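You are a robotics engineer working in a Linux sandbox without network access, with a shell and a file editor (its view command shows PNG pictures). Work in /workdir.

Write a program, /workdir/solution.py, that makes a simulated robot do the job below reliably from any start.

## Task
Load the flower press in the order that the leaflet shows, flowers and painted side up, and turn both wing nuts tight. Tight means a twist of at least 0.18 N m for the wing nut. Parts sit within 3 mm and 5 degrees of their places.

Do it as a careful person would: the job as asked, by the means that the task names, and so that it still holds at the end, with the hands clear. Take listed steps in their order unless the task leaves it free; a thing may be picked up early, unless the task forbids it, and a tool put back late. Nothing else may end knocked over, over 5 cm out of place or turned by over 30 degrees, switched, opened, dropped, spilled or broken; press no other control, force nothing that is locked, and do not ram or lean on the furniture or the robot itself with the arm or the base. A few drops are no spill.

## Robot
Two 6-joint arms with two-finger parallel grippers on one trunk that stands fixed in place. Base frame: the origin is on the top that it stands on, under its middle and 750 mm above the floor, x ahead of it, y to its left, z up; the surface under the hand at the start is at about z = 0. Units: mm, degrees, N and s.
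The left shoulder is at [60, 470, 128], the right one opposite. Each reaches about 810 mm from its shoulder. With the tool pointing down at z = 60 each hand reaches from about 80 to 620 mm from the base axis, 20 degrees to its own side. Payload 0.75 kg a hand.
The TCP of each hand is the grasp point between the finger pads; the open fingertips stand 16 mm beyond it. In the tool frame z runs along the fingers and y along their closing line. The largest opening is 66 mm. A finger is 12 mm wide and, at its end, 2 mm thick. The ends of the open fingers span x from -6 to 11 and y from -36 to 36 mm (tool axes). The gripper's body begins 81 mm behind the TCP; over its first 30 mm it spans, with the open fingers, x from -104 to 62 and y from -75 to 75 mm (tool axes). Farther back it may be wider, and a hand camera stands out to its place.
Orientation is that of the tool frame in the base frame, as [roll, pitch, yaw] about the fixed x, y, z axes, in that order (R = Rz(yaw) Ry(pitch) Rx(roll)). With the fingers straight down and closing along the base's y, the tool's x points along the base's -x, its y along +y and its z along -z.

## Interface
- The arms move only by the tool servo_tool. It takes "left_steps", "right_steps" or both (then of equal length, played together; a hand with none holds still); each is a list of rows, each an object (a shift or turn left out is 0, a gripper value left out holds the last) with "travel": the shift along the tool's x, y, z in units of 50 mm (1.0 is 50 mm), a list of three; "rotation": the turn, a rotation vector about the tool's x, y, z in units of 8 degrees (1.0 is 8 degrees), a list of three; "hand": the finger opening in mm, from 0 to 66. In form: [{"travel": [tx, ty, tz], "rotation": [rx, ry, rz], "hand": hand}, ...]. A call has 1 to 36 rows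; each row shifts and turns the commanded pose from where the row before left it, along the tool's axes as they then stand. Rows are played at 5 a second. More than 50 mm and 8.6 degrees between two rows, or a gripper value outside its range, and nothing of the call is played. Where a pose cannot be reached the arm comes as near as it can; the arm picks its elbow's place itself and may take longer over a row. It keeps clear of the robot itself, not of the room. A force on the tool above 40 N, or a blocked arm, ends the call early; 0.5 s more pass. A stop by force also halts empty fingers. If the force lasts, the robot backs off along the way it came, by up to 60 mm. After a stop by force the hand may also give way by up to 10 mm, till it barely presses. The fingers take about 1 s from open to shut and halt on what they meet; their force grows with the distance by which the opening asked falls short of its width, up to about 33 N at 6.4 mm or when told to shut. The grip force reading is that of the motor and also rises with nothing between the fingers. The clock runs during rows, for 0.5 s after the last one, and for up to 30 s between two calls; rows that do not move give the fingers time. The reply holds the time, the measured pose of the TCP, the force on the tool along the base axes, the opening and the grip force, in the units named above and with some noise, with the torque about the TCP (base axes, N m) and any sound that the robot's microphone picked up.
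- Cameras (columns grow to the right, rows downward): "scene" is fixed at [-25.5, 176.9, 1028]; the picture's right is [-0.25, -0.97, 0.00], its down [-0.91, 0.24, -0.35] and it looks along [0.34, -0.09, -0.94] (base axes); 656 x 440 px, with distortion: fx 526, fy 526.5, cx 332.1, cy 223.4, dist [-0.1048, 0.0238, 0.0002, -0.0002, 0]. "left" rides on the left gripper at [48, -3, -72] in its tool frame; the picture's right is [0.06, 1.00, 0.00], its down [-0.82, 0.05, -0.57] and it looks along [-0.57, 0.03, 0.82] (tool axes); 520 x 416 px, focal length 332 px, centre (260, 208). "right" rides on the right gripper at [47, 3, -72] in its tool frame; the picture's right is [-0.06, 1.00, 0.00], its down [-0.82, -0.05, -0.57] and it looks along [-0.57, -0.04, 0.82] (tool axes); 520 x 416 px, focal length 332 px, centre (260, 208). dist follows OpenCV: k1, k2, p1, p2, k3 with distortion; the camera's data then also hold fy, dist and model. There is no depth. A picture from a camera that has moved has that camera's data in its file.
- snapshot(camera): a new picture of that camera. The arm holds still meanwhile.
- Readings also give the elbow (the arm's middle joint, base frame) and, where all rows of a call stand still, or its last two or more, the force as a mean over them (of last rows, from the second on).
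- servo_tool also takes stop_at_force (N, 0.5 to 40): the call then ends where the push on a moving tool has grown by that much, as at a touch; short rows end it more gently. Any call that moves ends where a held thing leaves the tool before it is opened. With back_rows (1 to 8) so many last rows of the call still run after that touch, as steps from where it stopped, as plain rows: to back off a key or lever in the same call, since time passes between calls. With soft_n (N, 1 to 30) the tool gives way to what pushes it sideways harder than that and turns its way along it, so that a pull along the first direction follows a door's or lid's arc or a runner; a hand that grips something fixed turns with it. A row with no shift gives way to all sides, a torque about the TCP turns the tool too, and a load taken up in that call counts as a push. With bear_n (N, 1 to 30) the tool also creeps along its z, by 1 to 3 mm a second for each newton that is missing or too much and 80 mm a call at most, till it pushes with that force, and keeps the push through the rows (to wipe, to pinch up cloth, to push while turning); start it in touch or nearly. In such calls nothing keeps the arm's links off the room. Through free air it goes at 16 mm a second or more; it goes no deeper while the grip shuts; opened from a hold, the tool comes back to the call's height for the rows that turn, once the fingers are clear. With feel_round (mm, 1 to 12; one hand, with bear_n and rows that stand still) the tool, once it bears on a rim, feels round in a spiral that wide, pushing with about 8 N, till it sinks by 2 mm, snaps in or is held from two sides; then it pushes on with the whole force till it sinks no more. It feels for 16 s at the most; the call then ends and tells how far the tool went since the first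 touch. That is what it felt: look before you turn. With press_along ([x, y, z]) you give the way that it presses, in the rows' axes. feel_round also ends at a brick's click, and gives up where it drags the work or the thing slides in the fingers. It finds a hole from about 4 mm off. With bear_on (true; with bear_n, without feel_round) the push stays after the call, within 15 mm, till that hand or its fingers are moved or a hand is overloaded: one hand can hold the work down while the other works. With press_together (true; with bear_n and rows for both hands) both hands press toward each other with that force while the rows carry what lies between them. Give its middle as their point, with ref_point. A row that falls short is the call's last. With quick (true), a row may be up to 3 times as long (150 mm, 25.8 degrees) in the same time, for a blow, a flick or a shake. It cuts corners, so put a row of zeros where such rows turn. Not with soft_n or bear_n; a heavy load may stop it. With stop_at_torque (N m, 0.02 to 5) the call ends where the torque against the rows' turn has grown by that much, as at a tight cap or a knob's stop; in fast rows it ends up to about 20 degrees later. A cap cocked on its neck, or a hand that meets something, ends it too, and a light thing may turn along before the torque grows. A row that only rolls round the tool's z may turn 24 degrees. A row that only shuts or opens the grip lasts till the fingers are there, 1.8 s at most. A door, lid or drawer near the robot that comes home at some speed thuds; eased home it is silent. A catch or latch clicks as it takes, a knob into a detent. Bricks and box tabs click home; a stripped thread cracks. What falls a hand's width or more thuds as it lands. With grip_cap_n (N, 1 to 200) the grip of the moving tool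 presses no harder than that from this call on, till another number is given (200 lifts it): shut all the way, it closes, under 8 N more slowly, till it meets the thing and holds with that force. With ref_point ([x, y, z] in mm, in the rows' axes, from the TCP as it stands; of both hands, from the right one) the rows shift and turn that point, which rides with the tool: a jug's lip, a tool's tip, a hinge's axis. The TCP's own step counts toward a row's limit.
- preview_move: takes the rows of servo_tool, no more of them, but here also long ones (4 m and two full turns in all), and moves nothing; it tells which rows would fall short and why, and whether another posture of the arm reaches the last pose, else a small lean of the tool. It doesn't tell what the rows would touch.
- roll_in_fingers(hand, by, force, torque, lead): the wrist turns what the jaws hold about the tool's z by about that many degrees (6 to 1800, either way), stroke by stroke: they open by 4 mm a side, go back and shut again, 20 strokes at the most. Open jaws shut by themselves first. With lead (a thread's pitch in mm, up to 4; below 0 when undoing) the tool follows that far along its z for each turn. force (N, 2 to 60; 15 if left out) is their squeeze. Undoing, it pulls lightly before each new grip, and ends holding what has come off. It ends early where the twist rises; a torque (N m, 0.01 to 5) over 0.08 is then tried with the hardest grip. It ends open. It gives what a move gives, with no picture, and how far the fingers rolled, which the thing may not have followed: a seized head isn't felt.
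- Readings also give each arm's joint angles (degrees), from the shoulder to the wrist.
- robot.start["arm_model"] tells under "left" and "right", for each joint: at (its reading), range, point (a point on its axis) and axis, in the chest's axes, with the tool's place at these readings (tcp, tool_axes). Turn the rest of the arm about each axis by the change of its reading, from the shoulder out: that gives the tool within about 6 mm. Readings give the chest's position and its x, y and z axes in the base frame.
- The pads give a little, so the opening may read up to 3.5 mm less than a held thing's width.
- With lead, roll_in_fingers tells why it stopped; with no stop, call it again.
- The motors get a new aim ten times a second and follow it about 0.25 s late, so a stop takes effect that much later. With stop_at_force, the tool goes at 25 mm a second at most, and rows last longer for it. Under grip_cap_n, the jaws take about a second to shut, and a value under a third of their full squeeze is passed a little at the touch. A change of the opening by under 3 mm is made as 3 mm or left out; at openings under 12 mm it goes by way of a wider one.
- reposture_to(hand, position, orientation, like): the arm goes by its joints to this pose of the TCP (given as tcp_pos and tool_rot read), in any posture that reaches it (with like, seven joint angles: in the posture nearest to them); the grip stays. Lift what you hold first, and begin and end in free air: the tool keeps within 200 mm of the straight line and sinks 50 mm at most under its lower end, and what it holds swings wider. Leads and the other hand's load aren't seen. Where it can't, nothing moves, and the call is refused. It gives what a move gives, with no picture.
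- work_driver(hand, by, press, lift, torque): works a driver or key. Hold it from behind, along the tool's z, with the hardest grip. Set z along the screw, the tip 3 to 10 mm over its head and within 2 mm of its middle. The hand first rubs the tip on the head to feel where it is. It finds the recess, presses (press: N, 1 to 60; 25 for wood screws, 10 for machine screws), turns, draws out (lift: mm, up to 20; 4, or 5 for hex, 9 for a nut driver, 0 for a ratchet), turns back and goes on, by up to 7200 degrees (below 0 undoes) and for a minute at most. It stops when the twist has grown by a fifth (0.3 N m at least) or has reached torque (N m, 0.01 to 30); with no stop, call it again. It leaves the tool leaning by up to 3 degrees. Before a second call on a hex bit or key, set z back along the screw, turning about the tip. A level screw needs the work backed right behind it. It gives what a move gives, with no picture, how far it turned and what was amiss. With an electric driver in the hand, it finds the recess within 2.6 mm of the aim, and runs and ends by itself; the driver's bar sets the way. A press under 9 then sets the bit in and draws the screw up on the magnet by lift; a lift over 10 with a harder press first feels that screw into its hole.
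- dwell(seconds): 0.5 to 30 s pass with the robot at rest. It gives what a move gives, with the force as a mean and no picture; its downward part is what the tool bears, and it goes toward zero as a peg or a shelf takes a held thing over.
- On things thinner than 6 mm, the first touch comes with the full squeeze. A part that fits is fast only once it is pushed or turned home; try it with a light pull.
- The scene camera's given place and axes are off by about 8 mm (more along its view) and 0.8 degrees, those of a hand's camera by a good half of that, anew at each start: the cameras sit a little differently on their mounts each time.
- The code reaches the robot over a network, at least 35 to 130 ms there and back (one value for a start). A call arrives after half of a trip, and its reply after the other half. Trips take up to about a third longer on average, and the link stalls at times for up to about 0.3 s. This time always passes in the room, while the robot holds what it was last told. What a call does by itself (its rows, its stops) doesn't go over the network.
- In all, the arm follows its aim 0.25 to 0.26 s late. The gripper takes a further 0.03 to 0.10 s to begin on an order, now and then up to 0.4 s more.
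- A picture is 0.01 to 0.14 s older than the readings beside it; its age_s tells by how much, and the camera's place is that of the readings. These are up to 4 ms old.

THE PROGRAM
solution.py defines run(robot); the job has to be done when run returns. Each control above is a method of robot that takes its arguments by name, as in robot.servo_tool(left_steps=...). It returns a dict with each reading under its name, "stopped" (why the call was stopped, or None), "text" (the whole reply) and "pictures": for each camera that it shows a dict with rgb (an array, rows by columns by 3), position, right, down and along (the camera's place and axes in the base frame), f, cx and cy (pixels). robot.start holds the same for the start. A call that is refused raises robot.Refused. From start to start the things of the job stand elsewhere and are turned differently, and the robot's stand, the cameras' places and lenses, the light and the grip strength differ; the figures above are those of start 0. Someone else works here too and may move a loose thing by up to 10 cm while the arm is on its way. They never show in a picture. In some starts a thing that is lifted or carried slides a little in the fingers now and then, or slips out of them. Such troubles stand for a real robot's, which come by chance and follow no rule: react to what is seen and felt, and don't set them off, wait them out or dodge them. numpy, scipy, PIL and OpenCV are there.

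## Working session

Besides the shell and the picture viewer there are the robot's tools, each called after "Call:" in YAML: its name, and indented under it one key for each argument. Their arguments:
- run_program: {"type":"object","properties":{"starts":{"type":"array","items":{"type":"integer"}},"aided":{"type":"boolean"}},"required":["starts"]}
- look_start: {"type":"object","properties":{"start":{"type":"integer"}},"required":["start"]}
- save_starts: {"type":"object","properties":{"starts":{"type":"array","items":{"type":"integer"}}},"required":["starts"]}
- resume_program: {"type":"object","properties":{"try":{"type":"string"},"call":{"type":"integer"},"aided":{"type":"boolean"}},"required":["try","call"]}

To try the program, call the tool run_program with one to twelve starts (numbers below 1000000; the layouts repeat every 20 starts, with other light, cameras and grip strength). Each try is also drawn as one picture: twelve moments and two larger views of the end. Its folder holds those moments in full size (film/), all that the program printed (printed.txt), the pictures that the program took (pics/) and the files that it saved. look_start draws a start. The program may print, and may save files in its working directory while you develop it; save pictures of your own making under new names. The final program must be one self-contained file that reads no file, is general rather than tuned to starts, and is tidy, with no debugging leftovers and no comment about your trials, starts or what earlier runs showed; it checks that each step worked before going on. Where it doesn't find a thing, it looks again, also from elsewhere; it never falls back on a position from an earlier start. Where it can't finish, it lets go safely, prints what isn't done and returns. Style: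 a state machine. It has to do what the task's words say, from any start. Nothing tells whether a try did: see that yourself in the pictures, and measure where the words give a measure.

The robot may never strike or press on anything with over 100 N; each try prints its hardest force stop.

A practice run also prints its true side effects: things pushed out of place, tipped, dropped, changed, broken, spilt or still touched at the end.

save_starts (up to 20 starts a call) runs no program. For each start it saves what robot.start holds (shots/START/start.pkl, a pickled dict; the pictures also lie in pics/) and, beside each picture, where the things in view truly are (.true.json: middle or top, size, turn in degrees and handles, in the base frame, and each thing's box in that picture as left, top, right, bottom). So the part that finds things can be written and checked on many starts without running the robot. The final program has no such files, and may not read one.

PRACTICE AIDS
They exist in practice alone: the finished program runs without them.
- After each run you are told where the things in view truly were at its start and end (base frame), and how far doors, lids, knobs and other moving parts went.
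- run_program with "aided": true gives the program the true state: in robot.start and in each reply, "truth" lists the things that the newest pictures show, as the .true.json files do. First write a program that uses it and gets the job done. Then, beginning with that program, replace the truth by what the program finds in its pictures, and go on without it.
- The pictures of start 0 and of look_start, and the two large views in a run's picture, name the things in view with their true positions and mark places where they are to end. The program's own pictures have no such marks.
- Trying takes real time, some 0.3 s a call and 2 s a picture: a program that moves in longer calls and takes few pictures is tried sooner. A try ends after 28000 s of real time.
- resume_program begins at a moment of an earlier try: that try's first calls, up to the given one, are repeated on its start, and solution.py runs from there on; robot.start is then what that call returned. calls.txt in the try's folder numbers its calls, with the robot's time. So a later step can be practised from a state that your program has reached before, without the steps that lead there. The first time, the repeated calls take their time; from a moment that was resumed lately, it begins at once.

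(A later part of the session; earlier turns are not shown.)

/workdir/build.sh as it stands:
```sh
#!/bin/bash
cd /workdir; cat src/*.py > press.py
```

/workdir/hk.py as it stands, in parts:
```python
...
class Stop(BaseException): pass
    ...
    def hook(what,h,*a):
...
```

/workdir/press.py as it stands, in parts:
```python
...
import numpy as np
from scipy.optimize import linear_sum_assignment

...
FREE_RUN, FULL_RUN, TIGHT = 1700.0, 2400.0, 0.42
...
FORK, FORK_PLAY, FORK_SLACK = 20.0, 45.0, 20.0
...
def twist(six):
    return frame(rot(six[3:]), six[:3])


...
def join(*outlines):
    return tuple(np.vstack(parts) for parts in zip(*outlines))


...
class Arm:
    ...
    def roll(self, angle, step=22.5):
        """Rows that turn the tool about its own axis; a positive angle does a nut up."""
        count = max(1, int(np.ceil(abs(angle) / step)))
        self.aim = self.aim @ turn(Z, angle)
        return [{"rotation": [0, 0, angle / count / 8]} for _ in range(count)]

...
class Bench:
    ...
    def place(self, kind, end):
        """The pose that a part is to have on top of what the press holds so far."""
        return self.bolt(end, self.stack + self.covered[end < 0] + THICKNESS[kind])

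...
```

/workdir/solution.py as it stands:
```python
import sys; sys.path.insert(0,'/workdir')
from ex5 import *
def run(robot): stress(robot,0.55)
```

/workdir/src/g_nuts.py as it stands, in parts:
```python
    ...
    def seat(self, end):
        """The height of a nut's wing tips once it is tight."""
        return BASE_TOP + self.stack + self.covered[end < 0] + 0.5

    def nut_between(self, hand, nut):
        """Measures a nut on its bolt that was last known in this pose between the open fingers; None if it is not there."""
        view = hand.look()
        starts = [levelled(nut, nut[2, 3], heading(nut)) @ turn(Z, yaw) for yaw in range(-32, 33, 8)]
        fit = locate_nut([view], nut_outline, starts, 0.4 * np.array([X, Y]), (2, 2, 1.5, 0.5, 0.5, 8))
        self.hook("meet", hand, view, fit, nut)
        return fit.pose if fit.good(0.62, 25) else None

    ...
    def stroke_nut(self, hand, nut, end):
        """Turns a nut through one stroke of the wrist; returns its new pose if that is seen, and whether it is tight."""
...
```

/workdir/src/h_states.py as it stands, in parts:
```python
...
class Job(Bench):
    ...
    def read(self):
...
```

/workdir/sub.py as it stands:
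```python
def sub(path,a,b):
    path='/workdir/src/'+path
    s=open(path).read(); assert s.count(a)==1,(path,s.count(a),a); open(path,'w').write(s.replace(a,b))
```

```bash
cd /workdir && cat src/g_nuts.py src/h_states.py; cat hk.py
```

```text
    # Wing nuts

    def glints(self, view):
        """Where a view shows brass other than on the bolts, be it on the table or on the press."""
        spots = []
        for z in (8.0, BASE_TOP + self.stack + 8):
            bolts = [view.on_level(view.pixels(self.bolt(end, BOLT_TOP - BASE_TOP)[:3, 3]), z)
                     for end in (1, -1) if self.covered[end < 0] > THICKNESS["nut"]]
            for spot in view.brass_spots(z):
                if (self.on_stack(spot) == (z > 8) and self.link.clear(spot, 0)
                        and all(np.linalg.norm(spot - bolt) > 25 for bolt in bolts)
                        and np.linalg.norm((spot - view.arm.chain.shoulder)[:2]) < 620):
                    spots.append(spot)
        return spots

    def find_nut(self, hand):
        """The pose of a loose nut, measured from two sides, and a view of it from above."""
        tried = []
        for overview in itertools.chain([None], hand.sweep([(370, 420), (540, 400), (540, 260)], 300, 10)):
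            hand.glints = self.glints(overview) if overview else hand.glints
            while hand.glints:
                spot = hand.glints.pop(0)
                if any(np.linalg.norm(spot - other) < 20 for other in tried):
                    continue
                tried.append(spot)
                views = [hand.view_from(spot, hand.outward(spot), 170, pitch) for pitch in (-10, 22)][::-1]
                near = sorted(self.glints(views[0]), key=lambda seen: np.linalg.norm(seen - spot)) if all(views) else []
                hand.glints[:0] = near
                if near and np.linalg.norm(near[0] - spot) < 30:
                    poses = [flat(*near[0], yaw) @ turn(Y, lean) @ shift(z=-NUT_MIDDLE)
                             for lean in (0, 25, 75, 95, 114) for yaw in range(0, 360 if lean else 180, 10)]
                    fit = locate_nut(views, nut_outline, poses, np.array([X, Y]), (6, 6, 6, 10, 15, 10))
                    self.hook("nut", hand, fit, views)
                    if fit.good(0.65, 50) and fit.pose[2, 3] < BOLT_TOP - 3:
                        return fit.pose, views[0]
        return None, None

    def nut_grasp(self, hand, nut, point, across, depth, opening, floor):
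        """The most upright pose within reach that has a point of a nut between the pads; None if there is none."""
        down = -nut[:3, 2] if tilt(nut) < 30 else -Z
        for lean in (0, -10, 10, -20, 20, -30, 30):
            grasps = [above_floor(astride(point, s * across, rot(across * lean) @ down, depth), opening, floor)
                      for s in (1, -1)]
            grasps = [grasp for grasp in grasps if hand.reaches(grasp) and hand.reaches(shift(z=25) @ grasp)]
            if grasps:
                return min(grasps, key=lambda grasp: abs(hand.solve(grasp)[5]))
        return None

    def seize_nut(self, hand, nut, grasp, opening, width, force=200):
        """Takes a nut in this pose after a last look, and lifts it; returns its pose in the tool's frame."""
        hand.travel(shift(z=25) @ grasp, height=grasp[2, 3] + 50, step=25, hand=OPEN, rest=2)
        view = hand.look()
        fit = triangulate([view], nut_outline, nut, (3, 3, 1.5, 3, 3, 3), (14, 9, 6, 4, 3, 2))
        self.hook("before", hand, view, fit, nut)
        if not fit.good(0.5, 25):
            raise Trouble("the wing nut is not where it was")
        move = shift(*(fit.pose - nut)[:2, 3])
        hand.grip(opening)
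        hand.touch_down(move @ grasp, 21, (1.3, 1.5, 5))
        held = inv(hand.pose) @ move @ nut
        self.hook("landed", hand, untwist(inv(move @ grasp) @ hand.pose), hand.link.reply[hand.side + "_wrist_force"])
        hand.take("wing nut", width, force)
        self.hook("gripped", hand, width, held, hand.opening)
        hand.move(shift(z=25) @ grasp, step=10, rest=2)
        if not hand.holds:
            raise Trouble("the wing nut has slipped out")
        return held

    def take_by_hub(self, hand, nut, view):
        """Takes a lying nut by its hub's faces, with a finger between the wings; None if there is no room for that."""
        hub, across = apply(nut, Z * HUB_MIDDLE), unit(nut[:3, 2] * [1, 1, 0])
        way = flat(*hub[:2], TRAY_RIM, np.degrees(np.arctan2(across[1], across[0])))
        tray, table = (view.share(view.colour(name), way, 36, 12)[0] for name in ("tray", "plain"))
        floor, on_tray = hub[2] - 4, tray > 0.1 and (table < 0.04 or hub[2] > HUB_R + TRAY_FLOOR - 2)
        self.hook("room", hand, hub, tray, table, view.share(view.colour("tray"), way, 21, 10)[0])
        if on_tray and table > 0.04:
            floor = TRAY_RIM + 0.5
        elif not on_tray and view.share(view.colour("tray"), way, 21, 10)[0] > 0.06:
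            return None
        grasp = self.nut_grasp(hand, nut, hub, across, 11, 21, floor)
        return None if grasp is None else self.seize_nut(hand, nut, grasp, 21, 12.5, 12)

    def take_by_wings(self, hand, nut, force):
        """Takes a nut by its wing tips; returns its pose in the tool's frame if it is fit to go onto a bolt."""
        floor = apply(nut, np.vstack(nut_bodies()))[:, 2].min()
        grasp = self.nut_grasp(hand, nut, nut[:3, 3], nut[:3, 1], 4, 48, floor + 1.5 * (tilt(nut) < 45))
        if grasp is None:
            raise Trouble("a wing nut lies out of reach")
        held = self.seize_nut(hand, nut, grasp, 48, NUT_SPAN - 0.5, force)
        return self.nut_in_hand(hand, held)

    def nut_in_hand(self, hand, held):
        """Measures a nut held by its wing tips near this pose; None if it sits askew or is not to be seen."""
        view = hand.look()
        held = shift(y=-held[1, 3]) @ held @ turn(Z, 180 * (held[1, 1] < 0))
        fit = view.held("nut", held, (2, 1, 2, 6, 10, 4))
        self.hook("held", hand, view, fit)
        return fit.pose if fit.good(0.6, 25) and tilt(fit.pose) > 165 else None

    def lay_aside(self, hand, nut, view):
        """Lays the nut just taken from this pose on the barest ground near by."""
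        ways = [shift(*rot(Z * (hand.outward(nut[:3, 3]) + swing)) @ X * 45) for swing in range(60, 301, 20)]
        place = hand.taken_from
        way = min(ways, key=lambda way: view.clutter(way @ shift(*nut[:3, 3]), 40, 40) + 9 * (not hand.reaches(way @ place))
                  + 9 * (1 - view.share(view.free, way @ shift(*nut[:3, 3]), 40, 40)[1]))
        hand.move(way @ hand.pose, way @ shift(z=5) @ place, step=12, rest=2)
        hand.let_go(56)
        hand.back_out(70)
        hand.glints.insert(0, apply(way @ nut, Z * NUT_MIDDLE))

    def hand_over(self, giver, held):
        """Passes a nut held by its hub to the other hand, which takes it by its wing tips; returns how it holds it."""
        taker, meeting = giver.other, pointing_down((WORK_X, giver.sign * 125, 110), giver.sign * 55, -40)
        wings, lean = np.sign(held[1, 2]), 0.7 * np.degrees(np.arcsin(held[2, 2]))
        held = (shift(PAD_X, 0, 11) @ turn(X, wings * lean)
                @ frame(np.c_[Z * wings, X, Y * wings], Y * -wings * HUB_MIDDLE))
        giver.travel(meeting @ frame(np.diag([wings, -wings, -1]), (PAD_X, 0, 4)) @ inv(held), step=25, rest=2)
        if not giver.holds:
            raise Trouble("the wing nut has slipped out")
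        nut = giver.pose @ held
        taker.travel(meeting @ shift(z=-45), height=110, hand=OPEN, rest=3)
        for _ in range(4):
            view = taker.look()
            poses = [nut @ turn(Z, yaw) @ turn(Y, lean) @ turn(X, roll)
                     for yaw in range(-36, 37, 9) for lean in range(-18, 19, 9) for roll in range(-24, 25, 12)]
            fit = locate_nut([view], wings_outline, poses, view.camera[:3, :2].T, (5, 5, 4, 6, 6, 8))
            self.hook("pass", taker, view, fit, nut)
            nut = fit.pose if fit.good(0.7, 20) else nut
            grasp = astride(nut[:3, 3], nut[:3, 1] * np.sign(nut[:3, 1] @ meeting[:3, 1]), -nut[:3, 2], 4)
            if (abs(untwist(inv(grasp) @ taker.pose)) < (2.5, 4, 3, 9, 9, 9)).all():
                break
            taker.hover(grasp, (1.5, 2, 2))
        else:
            raise Trouble("the hands do not line up")
        held = inv(taker.pose) @ nut
        taker.take("wing nut", NUT_SPAN - 0.5)
        taker.taken_from = pointing_down((130, taker.sign * 170, 4 + THICKNESS["nut"]), 0)
        giver.let_go(44)
        giver.move(giver.pose @ shift(z=-60), step=12)
        taker.move(pointing_down((WORK_X, taker.sign * 20, 140), 0), step=25, rest=2)
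        return self.nut_in_hand(taker, held)

    def hold_press(self, hand, end):
        """Presses the closed fingertips onto the corner of the base at this end."""
        corner = self.bolt(end) @ shift(end * 27, hand.sign * 32)
        pose = corner @ pointing_down((0, 0, 0), -hand.sign * 90, -35) @ shift(*-FINGER[2])
        hand.travel(shift(0, hand.sign * 30, 60) @ pose, height=70, hand=0.0)
        hand.hover(shift(z=9) @ pose, (2, 2, 4))
        hand.sink(23, rows=6)
        self.hook("pressing", hand, pose)
        if abs((hand.pose - pose)[2, 3]) > 6.5:
            raise Trouble("the fingertips have missed the base")

    def nut_on(self, hand, end):
        """Looks from above at the nut on a bolt; returns its pose, or None if there is none."""
        for swing in (0, 50, -50):
            spot = self.bolt(end)[:3, 3]
            hand.travel(flat(*spot[:2], TRAVEL_Z + 12, hand.outward(spot)) @ pointing_down(-15 * X, swing), hand=OPEN, rest=2)
            view = hand.look()
            self.base_in(view, search=False)
            top = self.bolt(end, BOLT_TOP + 7 - BASE_TOP)
            fit = locate_nut([view], nut_outline, [top @ turn(Z, yaw) for yaw in range(0, 180, 10)], np.array([X, Y]),
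                             (3, 3, 3, 0.5, 0.5, 8))
            self.hook("nut", hand, fit, [view])
            if (fit.good(0.72, 25) and np.linalg.norm((fit.pose - top)[:3, 3]) < 16
                    and view.share(view.colour("brass"), fit.pose, 3, NUT_SPAN - 4)[0] > 0.2):
                return fit.pose
        return None

    def seat(self, end):
        """The height of a nut's wing tips once it is tight."""
        return BASE_TOP + self.stack + self.covered[end < 0] + 0.5

    def nut_between(self, hand, nut):
        """Measures a nut on its bolt that was last known in this pose between the open fingers; None if it is not there."""
        view = hand.look()
        starts = [levelled(nut, nut[2, 3], heading(nut)) @ turn(Z, yaw) for yaw in range(-32, 33, 8)]
        fit = locate_nut([view], nut_outline, starts, 0.4 * np.array([X, Y]), (2, 2, 1.5, 0.5, 0.5, 8))
        self.hook("meet", hand, view, fit, nut)
        return fit.pose if fit.good(0.62, 25) else None

    def meet_nut(self, hand, nut, end):
        """Sees to it that the open fingers stand on either side of a nut on its bolt; returns the nut's pose, or None."""
        for _ in range(3):
            x, y, z = (inv(hand.pose) @ nut)[:3, 3]
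            if np.hypot(x, y) > 3.6 or not -4 < z < 11.5:
                if z < 15:
                    hand.back_out(nut[2, 3] + TIP_Z + 12)
                across = heading(levelled(nut @ turn(Z, 90), 0, hand.outward(nut[:3, 3]) + 10))
                goal = pointing_down((*nut[:2, 3], min(self.seat(end) + 7, nut[2, 3] + 4)), across)
                hand.touch_down(goal, nut[2, 3] + TIP_Z + 10 - goal[2, 3], (1.5, 1.5, 5))
                nut = self.nut_between(hand, nut)
            if nut is None or (np.hypot(*(inv(hand.pose) @ nut)[:2, 3]) <= 3.6 and -4 < (hand.pose - nut)[2, 3] < 11.5):
                return nut
        return None

    def stroke_nut(self, hand, nut, end):
        """Turns a nut through one stroke of the wrist; returns its new pose if that is seen, and whether it is tight."""
        start = wrap(hand.q[5] + heading(hand.pose) - heading(nut) + 90 + FORK_PLAY - FORK_SLACK, 180)
        sweep, turned, twists = 150 - start, 0.0, [0.0]
        rows = hand.roll(start - hand.q[5]) + [{"hand": FORK}]
        if self.turned[end] + sweep - FORK_SLACK < FREE_RUN:
            turned = sweep
            stopped = hand.play(rows + hand.roll(sweep), stop_at_torque=0.3, grip_cap_n=200)
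        else:
            stopped = hand.play(rows, grip_cap_n=200)
            while not stopped and twists[-1] < TIGHT and turned < sweep - 5 + 15 * (twists[-1] > 0.15):
                step = np.clip((TIGHT + 0.04 - twists[-1]) / 0.014, 7, 23 if self.turned[end] < FULL_RUN else 13)
                stopped, turned = hand.play(hand.roll(step, 24)), turned + step
                twists.append(self.link.reply[hand.side + "_wrist_torque"][2])
        self.hook("stroke", hand, self.turned[end], turned, twists, stopped, hand.opening)
        self.turned[end] = max(self.turned[end] + turned - FORK_SLACK, FULL_RUN * bool(stopped or max(twists) > 0.25))
        if stopped:
            raise Trouble("the wrist was stopped while turning a nut")
        tight = twists[-1] >= TIGHT
        nut = flat(*nut[:2, 3], nut[2, 3] - turned / 360 * PITCH, heading(hand.pose) + 90 + FORK_PLAY)
        hand.play([{"hand": 48.0}] + hand.roll(-FORK_PLAY if tight else -200))
        nut = self.nut_between(hand, nut)
        return nut, tight and nut is not None and abs(nut[2, 3] - self.seat(end)) < 3


# ---------------------------------------------------------------- the state machine

class Job(Bench):
    """Each state is a method that does one step, checks it, and returns the next state."""

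    def __init__(self, robot):
        super().__init__(robot)
        self.parts, self.loose = None, [-1, 1, -1]
        self.studied, self.released = None, False
        self.carrier, self.held, self.nut_tries = self.right, None, 0

    def run(self, state):
        troubles = collections.Counter()
        while state:
            try:
                self.hook("state", None, state.__name__, self)
                state = state()
            except (Trouble, self.link.robot.Refused) as trouble:
                print(f"{state.__name__}: {trouble}")
                self.hook("trouble", None, state.__name__, trouble)
                stage = (len(self.parts or ()), len(self.loose))
                troubles[stage] += 1
                self.clear_hands()
                state = None if troubles[stage] > 5 else self.check_base if self.parts is not None else self.survey
        self.clear_hands()
        print("Not done: " + ", ".join(self.undone()) if self.undone() else "The press is loaded and tight.")

    def clear_hands(self):
        """Lets go safely, and takes both hands away from the work."""
        for hand in self.hands[::-1]:
            for step in (hand.empty, hand.stand_by):
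                try:
                    step()
                except (Trouble, self.link.robot.Refused) as trouble:
                    print(f"clearing the {hand.side} hand: {trouble}")

    def undone(self):
        if self.parts is None:
            return ["everything"]
        return ([f"fit a {kind}" for kind, _ in self.parts] + ["tighten a nut" for _ in self.loose]
                + ["put the press back"] * (self.home is not None and not self.base_near(self.home, 25, 15)))

    def next_step(self):
        if self.parts:
            return self.fetch_nut if self.parts[0][0] == "nut" else self.fit_part
        return self.tighten if self.loose else self.put_back

    def survey(self):
        seen = []
        for hand in self.hands:
            self.use(hand).survey()
            seen.append(self.find_base(hand))
        self.align_arms(seen)
        self.lane = [hand.sign * min(hand.sign * pose[1, 3] - 105 for pose in hand.things.values()) for hand in self.hands]
        return self.read

    def read(self):
        views, middle = [], np.array([630.0, 0, 0])
        for hand, aside in ((self.right, -40), (self.left, 80), (self.right, -90), (self.left, 0), (self.right, 30)):
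            place = np.array([300, hand.sign * 50, 200])
            way = middle + Y * aside - place
            self.use(hand).travel(pointing_down(place, np.degrees(np.arctan2(way[1], way[0])), -45), rest=2)
            views.append(hand.look())
            leaflet, score = locate_leaflet(views)
            order = read_leaflet(views, leaflet) if score > 0.6 else None
            self.hook("leaflet", hand, untwist(leaflet), score, order)
            if score > 0.6:
                self.link.leaflet, middle = leaflet, apply(leaflet, X * 90)
            if order:
                self.parts = [(kind, 0) for kind in order] + list(itertools.product(("spacer", "washer", "nut"), (1, -1)))
                return self.fetch_base
        raise Trouble("the leaflet cannot be read")

    def check_base(self):
        self.find_base(self.left if self.base[1, 3] > 0 else self.right)
        return self.fetch_base if self.parts or self.loose else self.put_back

    def fetch_base(self):
        for slack in np.linspace(1, 1.7, 8) + 0.7 * (self.studied is not None):
            if self.base_near(shift(WORK_X), 12 * slack, 9 * slack) and abs(self.bolt(1)[1, 3]) < 8 * slack:
                return self.study
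            if any(self.covered):
                self.slide_press(levelled(shift(WORK_X), BASE_TOP, heading(self.base)))
            else:
                self.drag_base()
        raise Trouble("the base does not come to the work place")

    def study(self):
        if self.parts and (self.studied is None or not self.base_near(self.studied, 25, 12)):
            self.study_base()
            self.studied = self.base
        return self.check_part if self.parts and (self.stack or self.released) else self.next_step()

    def fit_part(self):
        """Fits the next plate, spacer or washer."""
        kind, end = self.parts[0]
        for hand in (self.left, self.right) if kind in ("card", "spacer") else (self.right, self.left):
            held = (self.pick_ring if end else self.pick_plate)(self.use(hand), kind)
            if held is not None:
                break
        else:
            raise Trouble(f"no loose {kind} is to be seen")
        on_tips = self.thread(hand, kind, held, end)
        self.carrier, self.released = hand, True
        self.release(hand, on_tips, end)
        return self.check_part

    def check_part(self):
        """Counts the next part as fitted if it is seen in its place."""
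        hand, (kind, end) = self.use(self.carrier), self.parts[0]
        there = self.nut_on(hand, end) is not None if kind == "nut" else self.in_place(hand, kind, end)
        released, self.released = self.released, False
        if released and not there and kind != "nut":
            self.push_home(hand, kind, end)
            there = self.in_place(hand, kind, end)
        if released and not there:
            raise Trouble(f"the {kind} is not in its place")
        if there:
            if end:
                self.covered[end < 0] += THICKNESS[kind]
            else:
                self.stack += THICKNESS[kind]
            self.parts, self.nut_tries = self.parts[1:], 0
        return self.next_step()

    def fetch_nut(self):
        """Takes an upright nut by its wings and a lying one by its hub; one that lies awkwardly is first laid aside."""
        for hand in sorted((self.right, self.left), key=lambda hand: not hand.glints):
            nut, view = self.find_nut(self.use(hand))
            if nut is not None:
                break
        else:
            raise Trouble("no loose wing nut is to be seen")
        self.carrier, self.nut_tries = hand, self.nut_tries + 1
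        if self.nut_tries > 9:
            raise Trouble("the wing nut cannot be taken")
        if tilt(nut) > 55 and self.nut_tries % 3:
            self.held = self.take_by_hub(hand, nut, view)
            if self.held is not None:
                return self.pass_nut
        self.held = self.take_by_wings(hand, nut, 200 if tilt(nut) < 30 else 6)
        if tilt(nut) < 30 and self.held is not None:
            return self.fit_nut
        self.lay_aside(hand, nut, view)
        return self.fetch_nut

    def pass_nut(self):
        self.held = self.hand_over(self.carrier, self.held)
        self.carrier = self.carrier.other
        if self.held is None:
            raise Trouble("the wing nut sits askew in the fingers")
        return self.fit_nut

    def fit_nut(self):
        hand = self.use(self.carrier)
        self.thread(hand, "nut", self.held, self.parts[0][1])
        self.released, self.turned[self.parts[0][1]] = True, 0.0
        hand.let_go(50)
        hand.back_out()
        return self.check_part

    def tighten(self):
        hand, end, nut = self.right, self.loose[0], None
        hand.stand_by()
        self.hold_press(hand.other, -end)
        for _ in range(22):
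            if nut is None:
                hand.back_out()
                nut = self.nut_on(hand, end)
            if nut is None:
                self.covered[end < 0] -= THICKNESS["nut"]
                self.parts = [("nut", end)]
                raise Trouble("a wing nut is not seen on its bolt")
            nut = self.meet_nut(hand, nut, end)
            if nut is not None:
                nut, tight = self.stroke_nut(hand, nut, end)
                if tight:
                    self.loose.pop(0)
                    self.clear_hands()
                    return self.check_base
        raise Trouble("a wing nut does not get tight")

    def put_back(self):
        for _ in range(3):
            if self.home is None or self.base_near(self.home, 25, 15):
                return None
            self.slide_press(self.home)
        raise Trouble("the press does not go back to its place")


def run(robot):
    job = Job(robot)
    job.run(job.survey)
from exp1 import *
import traceback
def guarded(f):
    def run(robot):
        try: f(robot)
        except Exception: pr(traceback.format_exc())
    return run
def ntrue(w): return true(w,'nut')
def nxy(p): return np.r_[p[:3,3],np.degrees(np.arctan2(p[1,1],p[0,1])),tilt(p),np.degrees(np.arcsin(p[2,1]))]
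class Stop(BaseException): pass
def hooks(w,J,until=None):
    n=[0]; t0=time.time()
    def shot(v,pose,name):
        n[0]+=1; u=np.clip(v.project(pose[:3,3]).astype(int)*2,130,[910,700])
        cv2.imwrite(f'n{n[0]:02d}_{name}.png',draw(v,[(nut_outline,pose)],2)[u[1]-130:u[1]+130,u[0]-130:u[0]+130])
    def hook(what,h,*a):
        while P.LOG: pr('  ringcheck',*P.LOG.pop(0))
        if what=='state':
            pr('STATE',a[0],(J.parts or [None])[0],'t',round(w.t),'call',w.n,'real',round(time.time()-t0),None if J.base is None else xyh(J.base)[[0,1,3]],true(w,'base')[:1])
            if a[0] not in('survey',):
                with open(f'ck_{w.n}.pkl','wb') as f: Pk(f).dump((w.n,J))
            if until and until(a[0],J): raise Stop
        elif what=='trouble': pr('TROUBLE',round(w.t),'call',w.n,*a,J.link.reply.get('stopped'))
        elif what=='hover':
            on,held=a; pr('  hover',round(w.t),untwist(inv(h.over(on,11))@h.pose)[[0,1,2,5]],'held',rd(held))
        elif what=='end':
            on,ends,fit=a; pr('  end',ends,round(fit.share,2),fit.count,rd(fit.pose))
        elif what=='laid':
            v,kind,f,p=a; pr('  laid',kind,(f.pose-p)[:3,3],round(f.share,2),f.count,v.plate_kind(f.pose))
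        elif what=='plate':
            f,p,v,kind=a
            if f.pose is not None: pr('  plate',xyh(f.pose),(f.pose-p)[:3,3],round(f.share,2),f.count,v.plate_kind(f.pose))
        elif what=='close':
            f,p=a; pr('  close',(f.pose-p)[:3,3],round(f.share,2),f.count)
        elif what=='ring':
            f,vs,kind=a; pr('  ring',None if f.pose is None else xyh(f.pose),round(f.share,2),f.count,[t[0] for t in true(w,kind)])
        elif what=='gripped': pr('  gripped',a[0],a[1][:3,3],a[2])
        elif what=='nut':
            f,vs=a[:2]
            if f.pose is None: pr('  nut none'); return
            pr('  nut',round(w.t),nxy(f.pose),round(f.share,2),f.count,*a[2:],ntrue(w)); shot(vs[0],inv(vs[0].camera)@f.pose,'nut')
        elif what=='before':
            v,f,nut=a; pr('  before',round(w.t),(f.pose-nut)[:3,3],round(f.share,2),f.count); shot(v,inv(v.camera)@f.pose,'before')
        elif what=='pass':
            v,f,nut=a
            if f.pose is None: pr('  pass none'); shot(v,inv(v.camera)@nut,'pass')
            else: pr('  pass',round(w.t),untwist(inv(nut)@f.pose),'in tool',rd(inv(h.pose)@f.pose),round(f.share,2),f.count,h.other.opening); shot(v,inv(v.camera)@f.pose,'pass')
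        elif what=='held':
            v,f=a; pr('  held',round(w.t),rd(f.pose),round(f.share,2),f.count,ntrue(w)); shot(v,inv(h.mount)@f.pose,'held')
        elif what=='meet':
            v,f,nut=a
            if f.pose is None: pr('  meet none'); return
            pr('  meet',round(w.t),'q6',round(h.q[5]),(inv(h.pose)@f.pose)[:3,3],'dyaw',round(wrap(heading(f.pose)-heading(nut),180),1),round(f.share,2),f.count,f.pose[:3,3],true(w,'base'),ntrue(w))
        elif what=='pressing':
            pr('  pressing',round(w.t),(h.pose-a[0])[:3,3],J.link.reply[h.side+'_wrist_force'])
        else: pr(' ',what,round(w.t),*a)
    Bench.hook=staticmethod(hook)
def go(robot,until=None,ck=None,state="survey",over=False):
    w=Wrap(robot); J=load(w,ck) if ck else Job(w)
    if ck:
        J.link.robot=w
        if 'left_tcp_pos' in robot.start: J.link.reply=robot.start
    hooks(w,J,until)
    if over: override(w)
    try: J.run(getattr(J,state)); pr('END',round(w.t),J.undone())
    except Stop: pr('stopped early')
    except Exception: pr(traceback.format_exc())
def override(w):
    """in_place is logged but the truth decides"""
    real=Bench.in_place
    def f(self,hand,kind,end):
        said=real(self,hand,kind,end)
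        while P.LOG: pr('  check',*P.LOG.pop(0))
        pose=self.bolt(end,self.stack+self.covered[end<0]*abs(end)+THICKNESS[kind]/2)
        d=min([np.linalg.norm(np.array(t[0])-pose[:3,3]) for t in true(w,kind)]+[99])
        pr('  IN_PLACE',kind,end,said,round(d,1),[t for t in true(w,kind) if np.linalg.norm(np.array(t[0])-pose[:3,3])<60])
        return said or d<7
    Bench.in_place=f
def nuts_only(robot,ck=None):
    """skips plates and rings; stops before tightening"""
    w=Wrap(robot); J=load(w,ck) if ck else Job(w)
    if ck:
        J.link.robot=w
        if 'left_tcp_pos' in robot.start: J.link.reply=robot.start
        for h in J.hands: h.glints=[]
        J.__dict__.pop('glints',None)
        J.carrier,J.held,J.nut_tries=J.right,None,0
    real=Job.next_step
    def nxt(self):
        if len(self.parts)>2: self.parts=self.parts[-2:]; self.covered=[15.,15.]
        return real(self)
    Job.next_step=nxt
    hooks(w,J,lambda s,J:s=='tighten')
    try: J.run(J.next_step() if ck else J.survey); pr('END',round(w.t),J.undone())
    except Stop: pr('stopped early')
    except Exception: pr(traceback.format_exc())
```

```bash
cd /workdir && cat sub.py && python3 - <<'E'
from sub import sub
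sub('g_nuts.py','''        """Turns a nut through one stroke of the wrist; returns its new pose if that is seen, and whether it is tight."""''','''        """Turns a nut through one stroke of the wrist; returns its new pose if that is seen, and the last twist."""''')
sub('g_nuts.py','''        tight = twists[-1] >= TIGHT
''','')
sub('g_nuts.py','''hand.roll(-FORK_PLAY if tight else -200))
        nut = self.nut_between(hand, nut)
        return nut, tight and nut is not None and abs(nut[2, 3] - self.seat(end)) < 3
''','''hand.roll(-FORK_PLAY if twists[-1] >= TIGHT else -200))
        return self.nut_between(hand, nut), twists[-1]
''')
sub('h_states.py','''                nut, tight = self.stroke_nut(hand, nut, end)
                if tight:
''','''                nut, torque = self.stroke_nut(hand, nut, end)
                if torque >= TIGHT and nut is not None and abs(nut[2, 3] - self.seat(end)) < 3:
                    print(f"The {'far' if end > 0 else 'near'} nut is tight: the wrist reads {torque:.2f} N m.")
''')
sub('h_states.py','''        if there:
            if end:''','''        if there:
            print(f"The {kind} is in its place.")
            if end:''')
E
cat > final.py <<'E'
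"""builds solution.py from src without the dev lines, and lints it"""
import ast,glob,re,sys
text=''.join(open(f).read() for f in sorted(glob.glob('/workdir/src/*.py')))
text=''.join(l for l in text.splitlines(True) if 'self.hook(' not in l and '# dev' not in l)
text=re.sub(r'\n{4,}','\n\n\n',text)
text=re.sub(r'([^\n])\n\n(# -{20})',r'\1\n\n\n\2',text)
tree=ast.parse(text)
for f in ast.walk(tree):
    if isinstance(f,ast.FunctionDef):
        st={n.id for n in ast.walk(f) if isinstance(n,ast.Name) and isinstance(n.ctx,ast.Store)}|{a.arg for a in f.args.args}
        ld={n.id for n in ast.walk(f) if isinstance(n,ast.Name) and isinstance(n.ctx,ast.Load)}
        un=st-ld-{'_','self'}
        if un: print('unused in',f.name,un)
words=re.findall(r'\w+',text)
import collections,builtins
c=collections.Counter(words)
for n in ast.walk(tree):
    if isinstance(n,(ast.FunctionDef,ast.ClassDef)) and c[n.name]<2 and not n.name.startswith('__'): print('never used',n.name)
    if isinstance(n,ast.Name) and isinstance(n.ctx,ast.Store) and c[n.id]<2 and n.id!='_': print('never used',n.id)
    if isinstance(n,ast.Attribute) and c[n.attr]<2 and isinstance(n.value,ast.Name) and n.value.id in('self','hand','view'): print('lone attribute',n.attr)
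defined={n.id for n in ast.walk(tree) if isinstance(n,ast.Name) and isinstance(n.ctx,ast.Store)}|{n.name for n in ast.walk(tree) if isinstance(n,(ast.FunctionDef,ast.ClassDef))}|{n.arg for n in ast.walk(tree) if isinstance(n,ast.arg)}|set(dir(builtins))|{'np','cv2','collections','itertools','linear_sum_assignment','trouble'}
print('undefined',{n.id for n in ast.walk(tree) if isinstance(n,ast.Name)}-defined)
print('long',[i+1 for i,l in enumerate(text.splitlines()) if len(l)>125],'lines',text.count('\n'))
open('/workdir/solution.py','w').write(text)
E
./build.sh && python3 final.py && python3 -c "import solution" && ls runs | tail -15
```

```text
def sub(path,a,b):
    path='/workdir/src/'+path
    s=open(path).read(); assert s.count(a)==1,(path,s.count(a),a); open(path,'w').write(s.replace(a,b))
unused in outline {'eye'}
unused in slide {'pixels'}
undefined set()
long [1573, 1747] lines 1997
048_start39
049_start40
049_start41
049_start42
049_start43
049_start44
049_start45
049_start46
049_start47
050_start48
050_start49
050_start50
050_start51
050_start52
050_start53
```

```bash
cd /workdir && cp -r src old/src_051 && cp solution.py old/solution_051.py
```

```text
(no output)
```

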